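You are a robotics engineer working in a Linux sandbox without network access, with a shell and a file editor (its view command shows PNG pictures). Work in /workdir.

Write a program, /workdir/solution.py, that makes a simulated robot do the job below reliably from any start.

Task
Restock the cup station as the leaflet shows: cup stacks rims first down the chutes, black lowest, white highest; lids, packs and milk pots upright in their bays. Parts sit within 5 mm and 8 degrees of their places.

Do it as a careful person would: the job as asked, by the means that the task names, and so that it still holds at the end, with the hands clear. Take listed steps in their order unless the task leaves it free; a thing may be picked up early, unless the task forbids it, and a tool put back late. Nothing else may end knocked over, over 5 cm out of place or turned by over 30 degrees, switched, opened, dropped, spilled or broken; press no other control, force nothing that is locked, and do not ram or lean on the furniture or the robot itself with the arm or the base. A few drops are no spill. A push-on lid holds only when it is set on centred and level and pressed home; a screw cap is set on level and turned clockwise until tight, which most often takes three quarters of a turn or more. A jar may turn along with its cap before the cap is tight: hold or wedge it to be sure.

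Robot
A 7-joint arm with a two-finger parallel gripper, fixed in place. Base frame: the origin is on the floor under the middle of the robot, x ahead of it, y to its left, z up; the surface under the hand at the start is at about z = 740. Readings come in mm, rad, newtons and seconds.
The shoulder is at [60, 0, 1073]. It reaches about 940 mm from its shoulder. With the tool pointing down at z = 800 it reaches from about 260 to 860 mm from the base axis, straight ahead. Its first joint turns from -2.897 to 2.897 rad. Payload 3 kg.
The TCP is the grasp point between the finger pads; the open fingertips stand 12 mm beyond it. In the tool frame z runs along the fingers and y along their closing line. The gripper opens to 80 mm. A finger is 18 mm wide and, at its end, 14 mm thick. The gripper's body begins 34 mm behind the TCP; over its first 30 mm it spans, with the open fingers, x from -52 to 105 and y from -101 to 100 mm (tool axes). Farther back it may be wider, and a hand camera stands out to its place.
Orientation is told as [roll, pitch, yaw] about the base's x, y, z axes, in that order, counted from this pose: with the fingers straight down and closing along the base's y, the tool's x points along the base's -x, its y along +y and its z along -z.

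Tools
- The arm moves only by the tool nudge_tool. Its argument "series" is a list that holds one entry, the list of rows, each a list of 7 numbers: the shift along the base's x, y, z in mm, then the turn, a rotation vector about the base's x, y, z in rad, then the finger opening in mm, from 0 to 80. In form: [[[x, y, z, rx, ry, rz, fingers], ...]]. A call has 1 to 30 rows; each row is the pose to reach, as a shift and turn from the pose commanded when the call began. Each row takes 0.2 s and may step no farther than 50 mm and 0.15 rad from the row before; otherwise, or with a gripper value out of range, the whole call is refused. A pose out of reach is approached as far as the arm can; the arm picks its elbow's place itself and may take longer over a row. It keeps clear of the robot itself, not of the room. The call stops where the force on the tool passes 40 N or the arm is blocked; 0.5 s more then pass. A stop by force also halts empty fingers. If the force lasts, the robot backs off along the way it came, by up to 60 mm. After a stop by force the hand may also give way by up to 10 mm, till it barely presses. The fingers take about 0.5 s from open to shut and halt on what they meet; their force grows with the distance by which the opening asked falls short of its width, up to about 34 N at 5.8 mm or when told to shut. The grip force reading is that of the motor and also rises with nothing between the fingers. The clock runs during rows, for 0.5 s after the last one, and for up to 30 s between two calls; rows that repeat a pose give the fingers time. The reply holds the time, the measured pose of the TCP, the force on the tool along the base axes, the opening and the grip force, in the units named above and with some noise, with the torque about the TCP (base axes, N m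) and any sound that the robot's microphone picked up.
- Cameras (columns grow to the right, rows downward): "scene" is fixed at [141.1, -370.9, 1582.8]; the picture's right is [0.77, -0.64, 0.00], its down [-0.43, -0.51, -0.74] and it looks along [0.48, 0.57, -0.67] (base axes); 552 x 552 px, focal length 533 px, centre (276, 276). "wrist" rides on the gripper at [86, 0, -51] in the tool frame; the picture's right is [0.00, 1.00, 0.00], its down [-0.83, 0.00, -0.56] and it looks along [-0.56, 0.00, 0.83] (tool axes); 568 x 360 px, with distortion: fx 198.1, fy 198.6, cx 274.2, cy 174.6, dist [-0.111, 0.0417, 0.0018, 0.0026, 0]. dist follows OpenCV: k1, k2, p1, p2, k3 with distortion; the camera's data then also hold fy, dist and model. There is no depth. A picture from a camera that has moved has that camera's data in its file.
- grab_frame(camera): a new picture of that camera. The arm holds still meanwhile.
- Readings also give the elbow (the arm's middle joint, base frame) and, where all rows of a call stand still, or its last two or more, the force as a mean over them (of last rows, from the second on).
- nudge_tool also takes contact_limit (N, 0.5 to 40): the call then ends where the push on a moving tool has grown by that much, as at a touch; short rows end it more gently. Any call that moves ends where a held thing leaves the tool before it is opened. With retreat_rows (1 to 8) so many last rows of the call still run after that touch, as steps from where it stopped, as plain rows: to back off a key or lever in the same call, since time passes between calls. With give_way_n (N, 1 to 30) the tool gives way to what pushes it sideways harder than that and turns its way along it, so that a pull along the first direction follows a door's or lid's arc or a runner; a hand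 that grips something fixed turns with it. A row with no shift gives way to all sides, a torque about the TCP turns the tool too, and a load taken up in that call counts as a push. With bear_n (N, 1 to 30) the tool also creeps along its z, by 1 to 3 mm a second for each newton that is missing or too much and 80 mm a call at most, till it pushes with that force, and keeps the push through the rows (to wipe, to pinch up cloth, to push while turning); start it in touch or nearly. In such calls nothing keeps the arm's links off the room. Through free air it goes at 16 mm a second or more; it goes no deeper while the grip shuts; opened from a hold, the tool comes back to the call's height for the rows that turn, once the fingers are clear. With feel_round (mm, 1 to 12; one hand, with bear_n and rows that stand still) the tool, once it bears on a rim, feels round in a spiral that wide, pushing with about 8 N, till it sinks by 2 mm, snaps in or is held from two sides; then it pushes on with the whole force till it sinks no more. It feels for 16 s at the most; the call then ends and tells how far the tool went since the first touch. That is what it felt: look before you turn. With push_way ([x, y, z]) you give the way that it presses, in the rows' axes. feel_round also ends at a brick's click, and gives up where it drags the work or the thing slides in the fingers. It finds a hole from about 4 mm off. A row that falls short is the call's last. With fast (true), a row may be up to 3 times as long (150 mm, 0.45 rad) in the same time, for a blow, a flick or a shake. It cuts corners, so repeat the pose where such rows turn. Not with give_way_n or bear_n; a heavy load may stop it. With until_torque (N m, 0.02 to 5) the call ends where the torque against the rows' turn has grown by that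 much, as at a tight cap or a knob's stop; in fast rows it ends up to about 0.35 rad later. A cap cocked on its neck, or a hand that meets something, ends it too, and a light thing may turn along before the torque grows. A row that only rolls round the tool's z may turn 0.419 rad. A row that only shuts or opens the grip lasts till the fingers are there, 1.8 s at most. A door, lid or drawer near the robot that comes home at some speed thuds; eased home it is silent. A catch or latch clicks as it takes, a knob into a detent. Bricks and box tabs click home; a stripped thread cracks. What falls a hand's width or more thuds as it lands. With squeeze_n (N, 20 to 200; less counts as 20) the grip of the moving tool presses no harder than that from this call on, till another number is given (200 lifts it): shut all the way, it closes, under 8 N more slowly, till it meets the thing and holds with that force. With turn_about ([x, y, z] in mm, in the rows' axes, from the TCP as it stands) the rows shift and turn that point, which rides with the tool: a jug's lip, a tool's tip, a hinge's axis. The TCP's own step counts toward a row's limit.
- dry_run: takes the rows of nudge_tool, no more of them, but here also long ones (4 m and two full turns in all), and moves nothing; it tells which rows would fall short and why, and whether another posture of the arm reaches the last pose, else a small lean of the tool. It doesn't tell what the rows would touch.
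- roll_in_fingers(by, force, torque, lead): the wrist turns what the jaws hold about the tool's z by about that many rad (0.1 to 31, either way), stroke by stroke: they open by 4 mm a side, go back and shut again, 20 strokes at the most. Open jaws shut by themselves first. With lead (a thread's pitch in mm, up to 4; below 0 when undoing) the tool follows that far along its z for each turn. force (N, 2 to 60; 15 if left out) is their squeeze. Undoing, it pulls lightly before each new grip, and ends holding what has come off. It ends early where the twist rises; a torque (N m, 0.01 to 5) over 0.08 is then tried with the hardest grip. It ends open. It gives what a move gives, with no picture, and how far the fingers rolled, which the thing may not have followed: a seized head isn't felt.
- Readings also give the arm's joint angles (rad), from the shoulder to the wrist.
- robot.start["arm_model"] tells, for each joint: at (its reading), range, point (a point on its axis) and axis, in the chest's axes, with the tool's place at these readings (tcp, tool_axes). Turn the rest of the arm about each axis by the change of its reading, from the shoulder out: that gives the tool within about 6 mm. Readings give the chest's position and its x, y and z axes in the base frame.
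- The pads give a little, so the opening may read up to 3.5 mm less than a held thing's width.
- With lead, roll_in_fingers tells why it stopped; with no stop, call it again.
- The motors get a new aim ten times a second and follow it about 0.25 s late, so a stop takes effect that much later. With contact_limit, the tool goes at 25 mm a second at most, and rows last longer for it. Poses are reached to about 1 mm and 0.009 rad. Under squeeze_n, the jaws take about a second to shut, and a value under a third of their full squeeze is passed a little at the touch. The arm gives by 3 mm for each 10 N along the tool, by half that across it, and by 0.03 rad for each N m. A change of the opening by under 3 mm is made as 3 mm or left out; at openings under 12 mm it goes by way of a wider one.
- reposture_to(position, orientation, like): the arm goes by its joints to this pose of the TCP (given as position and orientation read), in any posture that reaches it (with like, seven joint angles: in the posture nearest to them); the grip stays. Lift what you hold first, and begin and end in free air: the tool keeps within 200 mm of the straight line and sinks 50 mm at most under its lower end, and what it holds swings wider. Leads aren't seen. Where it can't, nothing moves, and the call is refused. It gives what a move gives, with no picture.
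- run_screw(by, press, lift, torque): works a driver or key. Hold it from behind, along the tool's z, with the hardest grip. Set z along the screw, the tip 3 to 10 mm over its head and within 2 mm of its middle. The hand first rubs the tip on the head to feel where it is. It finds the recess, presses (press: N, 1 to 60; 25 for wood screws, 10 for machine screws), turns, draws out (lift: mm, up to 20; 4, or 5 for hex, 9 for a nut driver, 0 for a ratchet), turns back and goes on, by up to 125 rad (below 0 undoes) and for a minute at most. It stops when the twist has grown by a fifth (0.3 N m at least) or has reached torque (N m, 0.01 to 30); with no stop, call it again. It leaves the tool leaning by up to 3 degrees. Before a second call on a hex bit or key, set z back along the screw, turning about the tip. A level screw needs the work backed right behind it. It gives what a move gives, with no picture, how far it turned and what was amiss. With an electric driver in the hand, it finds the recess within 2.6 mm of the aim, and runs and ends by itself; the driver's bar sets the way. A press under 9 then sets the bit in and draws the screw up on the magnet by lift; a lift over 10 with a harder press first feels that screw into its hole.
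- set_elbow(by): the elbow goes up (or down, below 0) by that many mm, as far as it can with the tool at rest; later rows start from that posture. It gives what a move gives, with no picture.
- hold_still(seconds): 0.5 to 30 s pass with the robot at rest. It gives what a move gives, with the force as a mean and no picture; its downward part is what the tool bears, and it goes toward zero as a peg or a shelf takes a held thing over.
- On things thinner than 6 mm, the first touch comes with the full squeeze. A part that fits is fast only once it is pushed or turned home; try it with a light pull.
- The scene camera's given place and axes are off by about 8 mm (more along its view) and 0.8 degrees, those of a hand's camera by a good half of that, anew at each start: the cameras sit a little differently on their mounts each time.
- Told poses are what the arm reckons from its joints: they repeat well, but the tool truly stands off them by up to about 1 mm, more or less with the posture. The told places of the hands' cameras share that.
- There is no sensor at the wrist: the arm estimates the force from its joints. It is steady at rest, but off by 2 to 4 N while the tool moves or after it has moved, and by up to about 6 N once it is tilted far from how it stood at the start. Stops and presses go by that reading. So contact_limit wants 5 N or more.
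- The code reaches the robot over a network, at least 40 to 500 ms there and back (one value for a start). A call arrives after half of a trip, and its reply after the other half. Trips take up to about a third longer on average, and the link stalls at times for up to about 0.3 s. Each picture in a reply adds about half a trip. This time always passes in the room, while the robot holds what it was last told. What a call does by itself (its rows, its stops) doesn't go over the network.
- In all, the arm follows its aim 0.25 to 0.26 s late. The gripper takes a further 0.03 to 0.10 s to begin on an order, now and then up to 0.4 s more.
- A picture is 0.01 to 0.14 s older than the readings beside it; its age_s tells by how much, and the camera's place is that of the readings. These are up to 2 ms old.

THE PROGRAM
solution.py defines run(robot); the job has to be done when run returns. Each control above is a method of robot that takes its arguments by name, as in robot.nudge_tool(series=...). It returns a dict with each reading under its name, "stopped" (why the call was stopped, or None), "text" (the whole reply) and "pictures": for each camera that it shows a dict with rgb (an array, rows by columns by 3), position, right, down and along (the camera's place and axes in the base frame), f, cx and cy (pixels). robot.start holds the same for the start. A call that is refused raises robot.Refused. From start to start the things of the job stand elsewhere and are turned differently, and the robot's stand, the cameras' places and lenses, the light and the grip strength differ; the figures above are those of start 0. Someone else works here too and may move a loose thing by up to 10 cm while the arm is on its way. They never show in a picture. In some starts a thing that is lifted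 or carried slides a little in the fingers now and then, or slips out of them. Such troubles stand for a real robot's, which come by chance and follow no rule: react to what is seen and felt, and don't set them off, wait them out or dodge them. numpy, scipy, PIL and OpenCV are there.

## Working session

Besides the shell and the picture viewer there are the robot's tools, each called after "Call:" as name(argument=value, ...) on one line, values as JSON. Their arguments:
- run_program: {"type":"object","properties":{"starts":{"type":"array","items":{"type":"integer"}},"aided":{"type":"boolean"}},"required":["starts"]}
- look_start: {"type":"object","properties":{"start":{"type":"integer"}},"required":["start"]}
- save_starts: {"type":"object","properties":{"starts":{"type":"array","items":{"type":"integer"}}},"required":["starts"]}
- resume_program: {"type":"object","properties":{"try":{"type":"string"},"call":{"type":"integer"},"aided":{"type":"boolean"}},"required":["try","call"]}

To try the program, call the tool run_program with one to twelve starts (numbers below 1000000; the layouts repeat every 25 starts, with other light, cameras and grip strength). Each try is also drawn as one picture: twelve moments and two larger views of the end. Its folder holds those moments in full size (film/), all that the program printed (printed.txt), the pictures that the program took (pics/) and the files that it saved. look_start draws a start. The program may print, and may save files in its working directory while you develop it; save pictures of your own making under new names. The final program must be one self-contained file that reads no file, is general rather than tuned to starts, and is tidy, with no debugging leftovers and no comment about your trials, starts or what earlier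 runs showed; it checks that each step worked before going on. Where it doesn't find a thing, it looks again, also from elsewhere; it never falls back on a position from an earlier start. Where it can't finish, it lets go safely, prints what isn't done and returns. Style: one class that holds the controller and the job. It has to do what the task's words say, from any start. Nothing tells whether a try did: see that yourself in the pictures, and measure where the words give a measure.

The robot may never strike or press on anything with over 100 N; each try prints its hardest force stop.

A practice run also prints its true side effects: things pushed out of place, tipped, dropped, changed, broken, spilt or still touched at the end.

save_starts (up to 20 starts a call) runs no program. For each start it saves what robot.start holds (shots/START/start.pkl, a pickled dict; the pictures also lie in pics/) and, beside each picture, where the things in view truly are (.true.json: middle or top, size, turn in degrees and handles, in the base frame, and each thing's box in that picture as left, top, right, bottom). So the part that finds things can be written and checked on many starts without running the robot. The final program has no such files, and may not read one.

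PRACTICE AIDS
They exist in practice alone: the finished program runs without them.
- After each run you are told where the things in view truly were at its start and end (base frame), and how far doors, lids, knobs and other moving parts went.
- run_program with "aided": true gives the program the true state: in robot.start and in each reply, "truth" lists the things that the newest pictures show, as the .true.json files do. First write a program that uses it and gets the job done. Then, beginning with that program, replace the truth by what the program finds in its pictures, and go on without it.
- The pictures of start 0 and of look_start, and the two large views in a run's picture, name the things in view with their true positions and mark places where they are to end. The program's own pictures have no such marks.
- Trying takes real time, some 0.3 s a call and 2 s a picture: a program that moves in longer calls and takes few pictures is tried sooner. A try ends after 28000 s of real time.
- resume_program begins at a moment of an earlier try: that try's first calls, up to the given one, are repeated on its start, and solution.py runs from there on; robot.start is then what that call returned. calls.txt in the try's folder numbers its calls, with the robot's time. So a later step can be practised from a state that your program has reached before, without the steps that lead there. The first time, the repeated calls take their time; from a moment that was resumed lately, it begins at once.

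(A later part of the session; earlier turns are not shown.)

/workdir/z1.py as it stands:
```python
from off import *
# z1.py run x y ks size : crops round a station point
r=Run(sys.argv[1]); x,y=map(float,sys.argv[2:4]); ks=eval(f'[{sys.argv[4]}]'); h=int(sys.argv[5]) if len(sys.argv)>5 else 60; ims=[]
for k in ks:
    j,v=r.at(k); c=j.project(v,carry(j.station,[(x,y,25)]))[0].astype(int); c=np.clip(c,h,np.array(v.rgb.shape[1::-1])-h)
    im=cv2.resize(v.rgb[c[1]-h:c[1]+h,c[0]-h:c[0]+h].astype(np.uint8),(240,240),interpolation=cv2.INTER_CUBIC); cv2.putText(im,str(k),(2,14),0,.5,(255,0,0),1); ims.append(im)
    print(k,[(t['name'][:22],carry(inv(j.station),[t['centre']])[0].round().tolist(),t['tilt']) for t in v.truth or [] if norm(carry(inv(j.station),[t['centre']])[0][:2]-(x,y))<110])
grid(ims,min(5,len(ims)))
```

Call:
run_program(starts=[5,11], aided=true)

```text
start 5: the program ran to its end; ended at 1898 s after 1278 calls; force stops 0; side effects: none; picture: runs/015_start5/film.png
truly, at the start (base frame, mm): cup station middle [574.0, -208.0, 837.0], turned -138.0 degrees; black espresso cup stack middle [752.0, -15.0, 808.0], turned -137.0 degrees; brown espresso cup stack middle [831.0, 135.0, 808.0], turned -71.0 degrees; white espresso cup stack middle [722.0, 160.0, 808.0], turned 66.0 degrees; black espresso cup stack middle [859.0, -71.0, 808.0], turned -167.0 degrees; brown espresso cup stack middle [682.0, 70.0, 808.0], turned -121.0 degrees; white espresso cup stack middle [826.0, 18.0, 808.0], turned -135.0 degrees; black espresso lid stack middle [290.0, -537.0, 763.0], turned 67.0 degrees; white espresso lid stack middle [320.0, -389.0, 763.0], turned -149.0 degrees; black espresso lid stack middle [222.0, -290.0, 763.0],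 turned -144.0 degrees; stirrer pack middle [427.0, -425.0, 789.0], turned 111.0 degrees; stirrer pack middle [473.0, -502.0, 789.0], turned -82.0 degrees; sugar pack middle [127.0, -468.0, 789.0], turned 72.0 degrees; sugar pack middle [315.0, -189.0, 789.0], turned -34.0 degrees; coffee pack middle [204.0, -581.0, 789.0], turned 1.0 degrees; coffee pack middle [149.0, -344.0, 789.0], turned -7.0 degrees
truly, at the end (base frame, mm): cup station middle [574.0, -208.0, 837.0], turned -138.0 degrees; black espresso cup stack middle [665.0, -49.0, 821.0], turned 109.0 degrees; brown espresso cup stack middle [440.0, -316.0, 868.0], turned 89.0 degrees; white espresso cup stack middle [472.0, -350.0, 915.0], turned 17.0 degrees; black espresso cup stack middle [407.0, -282.0, 821.0], turned 47.0 degrees; brown espresso cup stack middle [697.0, -83.0, 868.0], turned 148.0 degrees; white espresso cup stack middle [728.0, -118.0, 916.0], turned -108.0 degrees; black espresso lid stack middle [614.0, -144.0, 771.0], turned 107.0 degrees; white espresso lid stack middle [557.0, -191.0, 771.0], turned -154.0 degrees; black espresso lid stack middle [508.0, -241.0, 771.0], turned 60.0 degrees; stirrer pack middle [639.0, -200.0, 841.0], turned 42.0 degrees; stirrer pack middle [665.0, -178.0, 841.0], turned 43.0 degrees; sugar pack middle [613.0, -225.0, 841.0], turned 42.0 degrees; sugar pack middle [587.0, -248.0, 841.0], turned 42.0 degrees; coffee pack middle [536.0, -294.0, 841.0], turned -137.0 degrees; coffee pack middle [561.0, -272.0, 841.0], turned 42.0 degrees
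[30] the coffee pack slipped out of the fingers; [35] the coffee pack is not seen where it was; [48] the coffee pack is not seen where it was; [78] the brown cup stack slipped out of the fingers; [116] the brown cup stack has slid in the fingers; [132] the stirrer pack met something on its way down; [139] the stirrer pack slipped out of the fingers; [176] the white lid stack is not seen where it was; [181] the white lid stack is not seen where it was; [189] the black lid stack is not seen where it was; [202] the coffee pack slipped out of the fingers; [300] there is no way to bring a milk pot to its place; [305] the fingers did not come down on the milk pot; [330] a milk pot is not to be found; [333] a milk pot is not to be found; [336] not done: milk pot; filled 18 1249 1897.7

start 11: the program ran to its end; ended at 3243 s after 2030 calls; force stops 3, the hardest at 40 N; side effects: none; picture: runs/015_start11/film.png
truly, at the start (base frame, mm): cup station middle [506.0, 369.0, 837.0], turned -44.0 degrees; black espresso cup stack middle [342.0, 577.0, 808.0], turned -38.0 degrees; brown espresso cup stack middle [353.0, 788.0, 808.0], turned 138.0 degrees; white espresso cup stack middle [161.0, 526.0, 808.0], turned -36.0 degrees; black espresso cup stack middle [394.0, 671.0, 808.0], turned -71.0 degrees; brown espresso cup stack middle [257.0, 496.0, 808.0], turned -33.0 degrees; white espresso cup stack middle [205.0, 629.0, 808.0], turned -58.0 degrees; black espresso lid stack middle [829.0, 74.0, 763.0], turned 120.0 degrees; white espresso lid stack middle [540.0, 88.0, 763.0], turned 36.0 degrees; black espresso lid stack middle [617.0, -15.0, 763.0], turned -127.0 degrees; stirrer pack middle [900.0, 302.0, 789.0], turned -28.0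 degrees; stirrer pack middle [776.0, 165.0, 789.0], turned -55.0 degrees; sugar pack middle [794.0, 266.0, 789.0], turned 31.0 degrees; sugar pack middle [782.0, -14.0, 789.0], turned -5.0 degrees; coffee pack middle [737.0, 97.0, 789.0], turned 8.0 degrees; coffee pack middle [680.0, 48.0, 789.0], turned -45.0 degrees
truly, at the end (base frame, mm): cup station middle [506.0, 369.0, 837.0], turned -44.0 degrees; black espresso cup stack middle [341.0, 448.0, 820.0], turned -90.0 degrees; brown espresso cup stack middle [624.0, 241.0, 868.0], turned -69.0 degrees; white espresso cup stack middle [406.0, 516.0, 916.0], turned -101.0 degrees; black espresso cup stack middle [592.0, 206.0, 820.0], turned -149.0 degrees; brown espresso cup stack middle [373.0, 483.0, 868.0], turned -105.0 degrees; white espresso cup stack middle [656.0, 276.0, 915.0], turned -149.0 degrees; black espresso lid stack middle [441.0, 404.0, 771.0], turned 100.0 degrees; white espresso lid stack middle [489.0, 354.0, 771.0], turned 40.0 degrees; black espresso lid stack middle [456.0, 808.0, 770.0], turned -176.0 degrees; stirrer pack middle [470.0, 456.0, 841.0], turned 136.0 degrees; stirrer pack middle [495.0, 433.0, 841.0], turned 136.0 degrees; sugar pack middle [519.0, 409.0, 841.0], turned 136.0 degrees; sugar pack middle [545.0, 385.0, 841.0], turned -44.0 degrees; coffee pack middle [595.0, 337.0, 841.0], turned -44.0 degrees; coffee pack middle [569.0, 359.0, 841.0], turned 136.0 degrees
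[56] the arm refuses a move: it found no way there; nothing moved; [56] there is no room to set the black lid stack down; [56] there is no room to set the black lid stack down; [56] there is no room to set the black lid stack down; [56] there is no room to set the black lid stack down; [56] there is no room to set the black lid stack down; [56] there is no room to set the black lid stack down; [87] the black lid stack is not seen where it was; [428] there is no way to bring a black lid stack to its place; [431] there is no way to bring a black lid stack to its place; [439] there is no way to bring a black lid stack to its place; [442] not done: black lid stack; filled 18 1706 3242.8
```

```bash
cd /workdir; nt(){ grep -v -e '  stat' $4 $5 runs/$1/notes.txt | cut -c1-165 | awk -F'[][]' -v a=$2 -v b=$3 '$2>=a && $2<=b'; }; declare -f nt > nt.sh; nt 015_start5 15 52 -e '  load'; echo ...;  nt 015_start5 283 340 -e '  load' | grep -v unseen
```

```text
[15] FOUND 19 0.61
[15] DRAG black lid stack [432.  49.   0.] room 12.0 way [-37.   33.7   0. ]
[15]   width 0.0
[17]   STOP stopped in row 13: the force on the tool changed by as much as was ask [1.9, 0.0, 0.8] [433.  52.  58.]
[17]   dragged [-1.3, 0.4, 5.7] 
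[20] FOUND 19 [('black lid stack', [398.0, 87.0, 0.0], 0.73, 1.0)]
[20] DRAG milk pot [  39. -207.    0.] room 12.0 way [-15.2  47.6   0. ]
[20]   width 0.0
[22]   STOP stopped in row 12: the force on the tool changed by as much as was ask [1.0, 1.2, 5.9] [  38. -205.   40.]
[22]   dragged [1.6, -0.4, 0.5] 
[25] FOUND 18 []
[25] LAY no pick
[25] PULL no plan
[25] RESCUE coffee pack [ 407. -186.    0.] room 12.0 level 74.0 skew/lean/roll [ 0. 45.  0.] q [-1.  -0.2  0.   2.5 -0.6  1.4 -0.6]
[27]   width 35.5
[29] SET DOWN
[29]   lay h 25
[30]   STOP stopped in row 14: the held thing left the tool; the commanded pose is [-0.1, -0.3, 1.8] [395. -85. 128.]
[30] SETBACK the coffee pack slipped out of the fingers
[33] FOUND 18 [('coffee pack', [399.0, -127.0, 0.0], 0.62, 1.0)]
[33] LAID coffee pack 1
[33] RESCUE sugar pack [ 507. -110.    0.] room 12.0 level 74.0 skew/lean/roll [90. 32. -0.] q [-1.6 -0.2  0.   2.5  0.8  0.8  1.3]
[34]   faint coffee pack [ 399. -127.    0.] 0.33
[35]   faint coffee pack [ 399. -127.    0.] 0.22
[35] SETBACK the coffee pack is not seen where it was
[38] FOUND 19 [('coffee pack', [397.0, -127.0, 0.0], 0.54, 1.0), ('milk pot', [391.0, -61.0, 14.0], 0.42, 0.2)]
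[38] LAID sugar pack 2
[38] RESCUE stirrer pack [255.  60.   0.] room 12.0 level 74.0 skew/lean/roll [ 90. -32.   0.] q [-1.   0.1  0.   2.2  0.8  0.9 -1.9]
[40]   width 20.3
[42] SET DOWN
[42]   lay h 0
[44]   at [445. -85.  21.]
[45]   faint coffee pack [ 397. -127.    0.] 0.2
[46]   faint coffee pack [ 397. -127.    0.] 0.16
[46]   faint milk pot [391. -61.  14.] 0.07
[47] FOUND 18 [('coffee pack', [393.0, -220.0, 14.0], 1.02, 0.0), ('stirrer pack', [444.0, -85.0, 22.0], 0.43, 0.0)]
[47] LAID stirrer pack 2
[47] RESCUE black lid stack [398.  87.   0.] room 12.0 level 35.0 skew/lean/roll [ 0. 45.  0.] q [-1.2  0.8  0.   1.2  0.3  1.9  0.4]
[48]   faint coffee pack [526.  26.   0.] 0.28
[48] SETBACK the coffee pack is not seen where it was
[51] FOUND 18 [('coffee pack', [526.0, 26.0, 0.0], 1.07, 1.0)]
[51] LAID black lid stack 1
[51] RESCUE brown cup stack [-420.  -81.    0.] room 12.0 level 110.0 skew/lean/roll [ 0. 30.  0.] q [ 0.3  0.7 -0.   1.3 -0.5  1.  -1.8]
...
[292] FOUND 18 []
[300] FOUND 19 [('milk pot', [-225.0, -310.0, 19.0], 0.34, -0.1)]
[300] SETBACK there is no way to bring a milk pot to its place
[303] FOUND 19 [('milk pot', [-10.0, -179.0, 14.0], 0.43, 0.2)]
[303] DRAG milk pot [ -10. -179.   14.] room 12.0 way [47.6 15.2  0. ]
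[303]   width 0.0
[304]   faint milk pot [ -10. -179.   14.] 0.34
[305]   faint milk pot [ -10. -178.   14.] 0.33
[305] SETBACK the fingers did not come down on the milk pot
[308] FOUND 18 []
[322] FOUND 18 []
[330] FOUND 18 []
[330] SETBACK a milk pot is not to be found
[333] SETBACK a milk pot is not to be found
[336] SETBACK not done: milk pot
```

```bash
cd /workdir; . nt.sh; nt 015_start11 15 100 -e '  load' | cut -c1-150; grep -n 'STOP' runs/015_start11/notes.txt | grep -v 'changed by as much' | cut -c1-200; python3 z1.py 015_start5 30 -190 20,21,22,23,24,300,301,302,303,304 50
```

```text
[15] FOUND 19 0.64
[15] DRAG black lid stack [438.  10.   0.] room 12.0 way [25.9 42.8  0. ]
[15]   width 0.0
[17]   STOP stopped in row 13: the force on the tool changed by as much as was ask [0.2, -0.3, 1.1] [438.  10.  58.]
[17]   dragged [-2.6, -2.3, 4.1] 
[20] FOUND 19 [('black lid stack', [453.0, 33.0, 0.0], 0.76, 1.0)]
[20] DRAG milk pot [ 112. -163.    0.] room 12.0 way [-48.   13.9   0. ]
[20]   width 0.0
[22]   STOP stopped in row 13: the force on the tool changed by as much as was ask [-1.0, 0.1, 1.1] [ 112. -163.   38.]
[22]   dragged [1.2, -1.0, 4.3] 
[25] FOUND 19 [('milk pot', [66.0, -149.0, 0.0], 0.91, 1.0)]
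[25] LAY no pick
[25] PULL no plan
[25] RESCUE coffee pack [ 348. -111.    0.] room 12.0 level 74.0 skew/lean/roll [ 0. 32.  0.] q [ 0.2  0.2 -0.   2.1 -0.8  0.6 -1.6]
[27]   width 35.1
[29] SET DOWN
[29]   lay h 55
[31]   at [353. -72.  68.]
[34] FOUND 19 [('coffee pack', [354.0, -72.0, 14.0], 0.99, 0.0)]
[34] LAID coffee pack 1
[34] RESCUE sugar pack [464. -85.   0.] room 12.0 level 74.0 skew/lean/roll [90. 32. -0.] q [-0.2  0.6  0.   1.4  0.6  1.2  1.3]
[36]   width 20.4
[38] SET DOWN
[38]   lay h 40
[40]   at [446. -78.  60.]
[43] FOUND 19 [('sugar pack', [446.0, -78.0, 22.0], 0.9, 0.0)]
[43] LAID sugar pack 2
[43] RESCUE stirrer pack [337.  39.   0.] room 12.0 level 74.0 skew/lean/roll [ 90. -32.   0.] q [ 0.2  0.4  0.   1.8  0.5  0.4 -0.8]
[45]   width 20.4
[47] SET DOWN
[47]   lay h 0
[49]   STOP stopped in row 12: the force on the tool changed by as much as was ask [-0.9, 2.6, 0.2] [-499.   59.   27.]
[49]   at [-451.  124.   23.]
[52] FOUND 19 [('stirrer pack', [-451.0, 124.0, 22.0], 0.79, 0.0)]
[52] LAID stirrer pack 2
[52] RESCUE black lid stack [ 345. -202.    0.] room 12.0 level 35.0 skew/lean/roll [ 0. 45.  0.] q [ 0.   0.1 -0.1  2.4 -1.8  0.3 -1. ]
[54]   width 59.5
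[56] SET DOWN
[56]   lay h 12
[56] SETBACK the arm refuses a move: it found no way there; nothing moved
[56] SET DOWN
[56] SETBACK there is no room to set the black lid stack down
[56] SET DOWN
[56] SETBACK there is no room to set the black lid stack down
[56] SET DOWN
[56] SETBACK there is no room to set the black lid stack down
[56] SET DOWN
[56] SETBACK there is no room to set the black lid stack down
[56] SET DOWN
[56] SETBACK there is no room to set the black lid stack down
[56] SET DOWN
[56] SETBACK there is no room to set the black lid stack down
[56] LAID black lid stack 1
[56] RESCUE brown cup stack [-400.  195.    0.] room 12.0 level 110.0 skew/lean/roll [ 0. 45.  0.] q [ 1.3  0.9 -0.   1.  -0.8  1.1 -1.7]
[58]   width 43.4
[60] SET DOWN
[60]   lay h 25
[62]   at [ 216. -131.   60.]
[65] FOUND 19 [('brown cup stack', [219.0, -121.0, 37.0], 0.71, -0.1)]
[65] LAID brown cup stack 1
[65] JOB
[65] TAKE black cup stack [-262.   36.    0.] room 12.0 level 110.0 skew/lean/roll [ 0. 30.  0.] q [ 1.2  0.7 -0.   1.2 -0.3  1.8 -0.6]
[67]   width 43.0
[69] PUT [0] room 12.0 q [ 1.1 -0.4  0.   2.7 -0.   0.6  0.4]
[72] TAKE brown cup stack [-267.  -81.    0.] room 12.0 level 110.0 skew/lean/roll [ 0. 30.  0.] q [ 1.3  0.2 -0.   1.8 -0.4  1.5 -0.7]
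[74]   width 43.3
[76] PUT [1] room 12.0 q [ 1.  -0.3 -0.   2.6 -0.   0.5  0.3]
[79] TAKE white cup stack [-357. -126.    0.] room 12.0 level 110.0 skew/lean/roll [ 0. 15.  0.] q [ 1.4  0.1  0.   1.9 -0.1  1.3 -0.4]
[81]   width 42.8
[83] PUT [2] room 11.88 q [ 1.  -0.3  0.   2.6 -0.2  0.3  0.5]
[86] TAKE black cup stack [-290.  139.    0.] room 12.0 level 110.0 skew/lean/roll [ 0. 30.  0.] q [ 1.3  1.  -0.   0.6 -0.5  1.7 -1.2]
[87]   faint black lid stack [-400.  198.  125.] 0.05
[87] SETBACK the black lid stack is not seen where it was
[90] FOUND 19 [('black lid stack', [-339.0, 116.0, 30.0], 0.74, 0.0)]
[90] TAKE black cup stack [-290.  139.    0.] room 12.0 level 110.0 skew/lean/roll [ 0. 30.  0.] q [ 1.2  0.8 -0.   1.  -0.4  1.6 -1. ]
[91]   faint white cup stack [-396.  -22.    0.] 0.31
[92]   faint white cup stack [-396.  -22.    0.] 0.35
[92]   width 42.6
[94] PUT [3] room 12.0 q [ 0.3 -0.3 -0.   2.6  0.1  0.5 -0.8]
[97] TAKE brown cup stack [ 219. -121.   37.] room 8.33 level 122.0 skew/lean/roll [ 0. 75.  0.] q [-0.1  0.3  0.   2.1  0.5  0.9 -2.4]
[99]   width 41.4
234:[209]   STOP stopped in row 9: the force on the tool passed its limit at 40 N (the  [-0.6, 0.7, -0.2] [-339.  178.   72.]
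236:[209]   STOP stopped in row 1: the force on the tool passed its limit at 40 N (the  [-0.1, -0.4, 0.7] [-339.  178.   73.]
256:[229]   STOP stopped in row 8: the force on the tool passed its limit at 40 N (the  [-0.9, -0.8, 0.8] [-346.  178.   72.]
20 []
21 []
22 []
23 []
24 []
300 []
301 []
302 []
303 []
304 []
```

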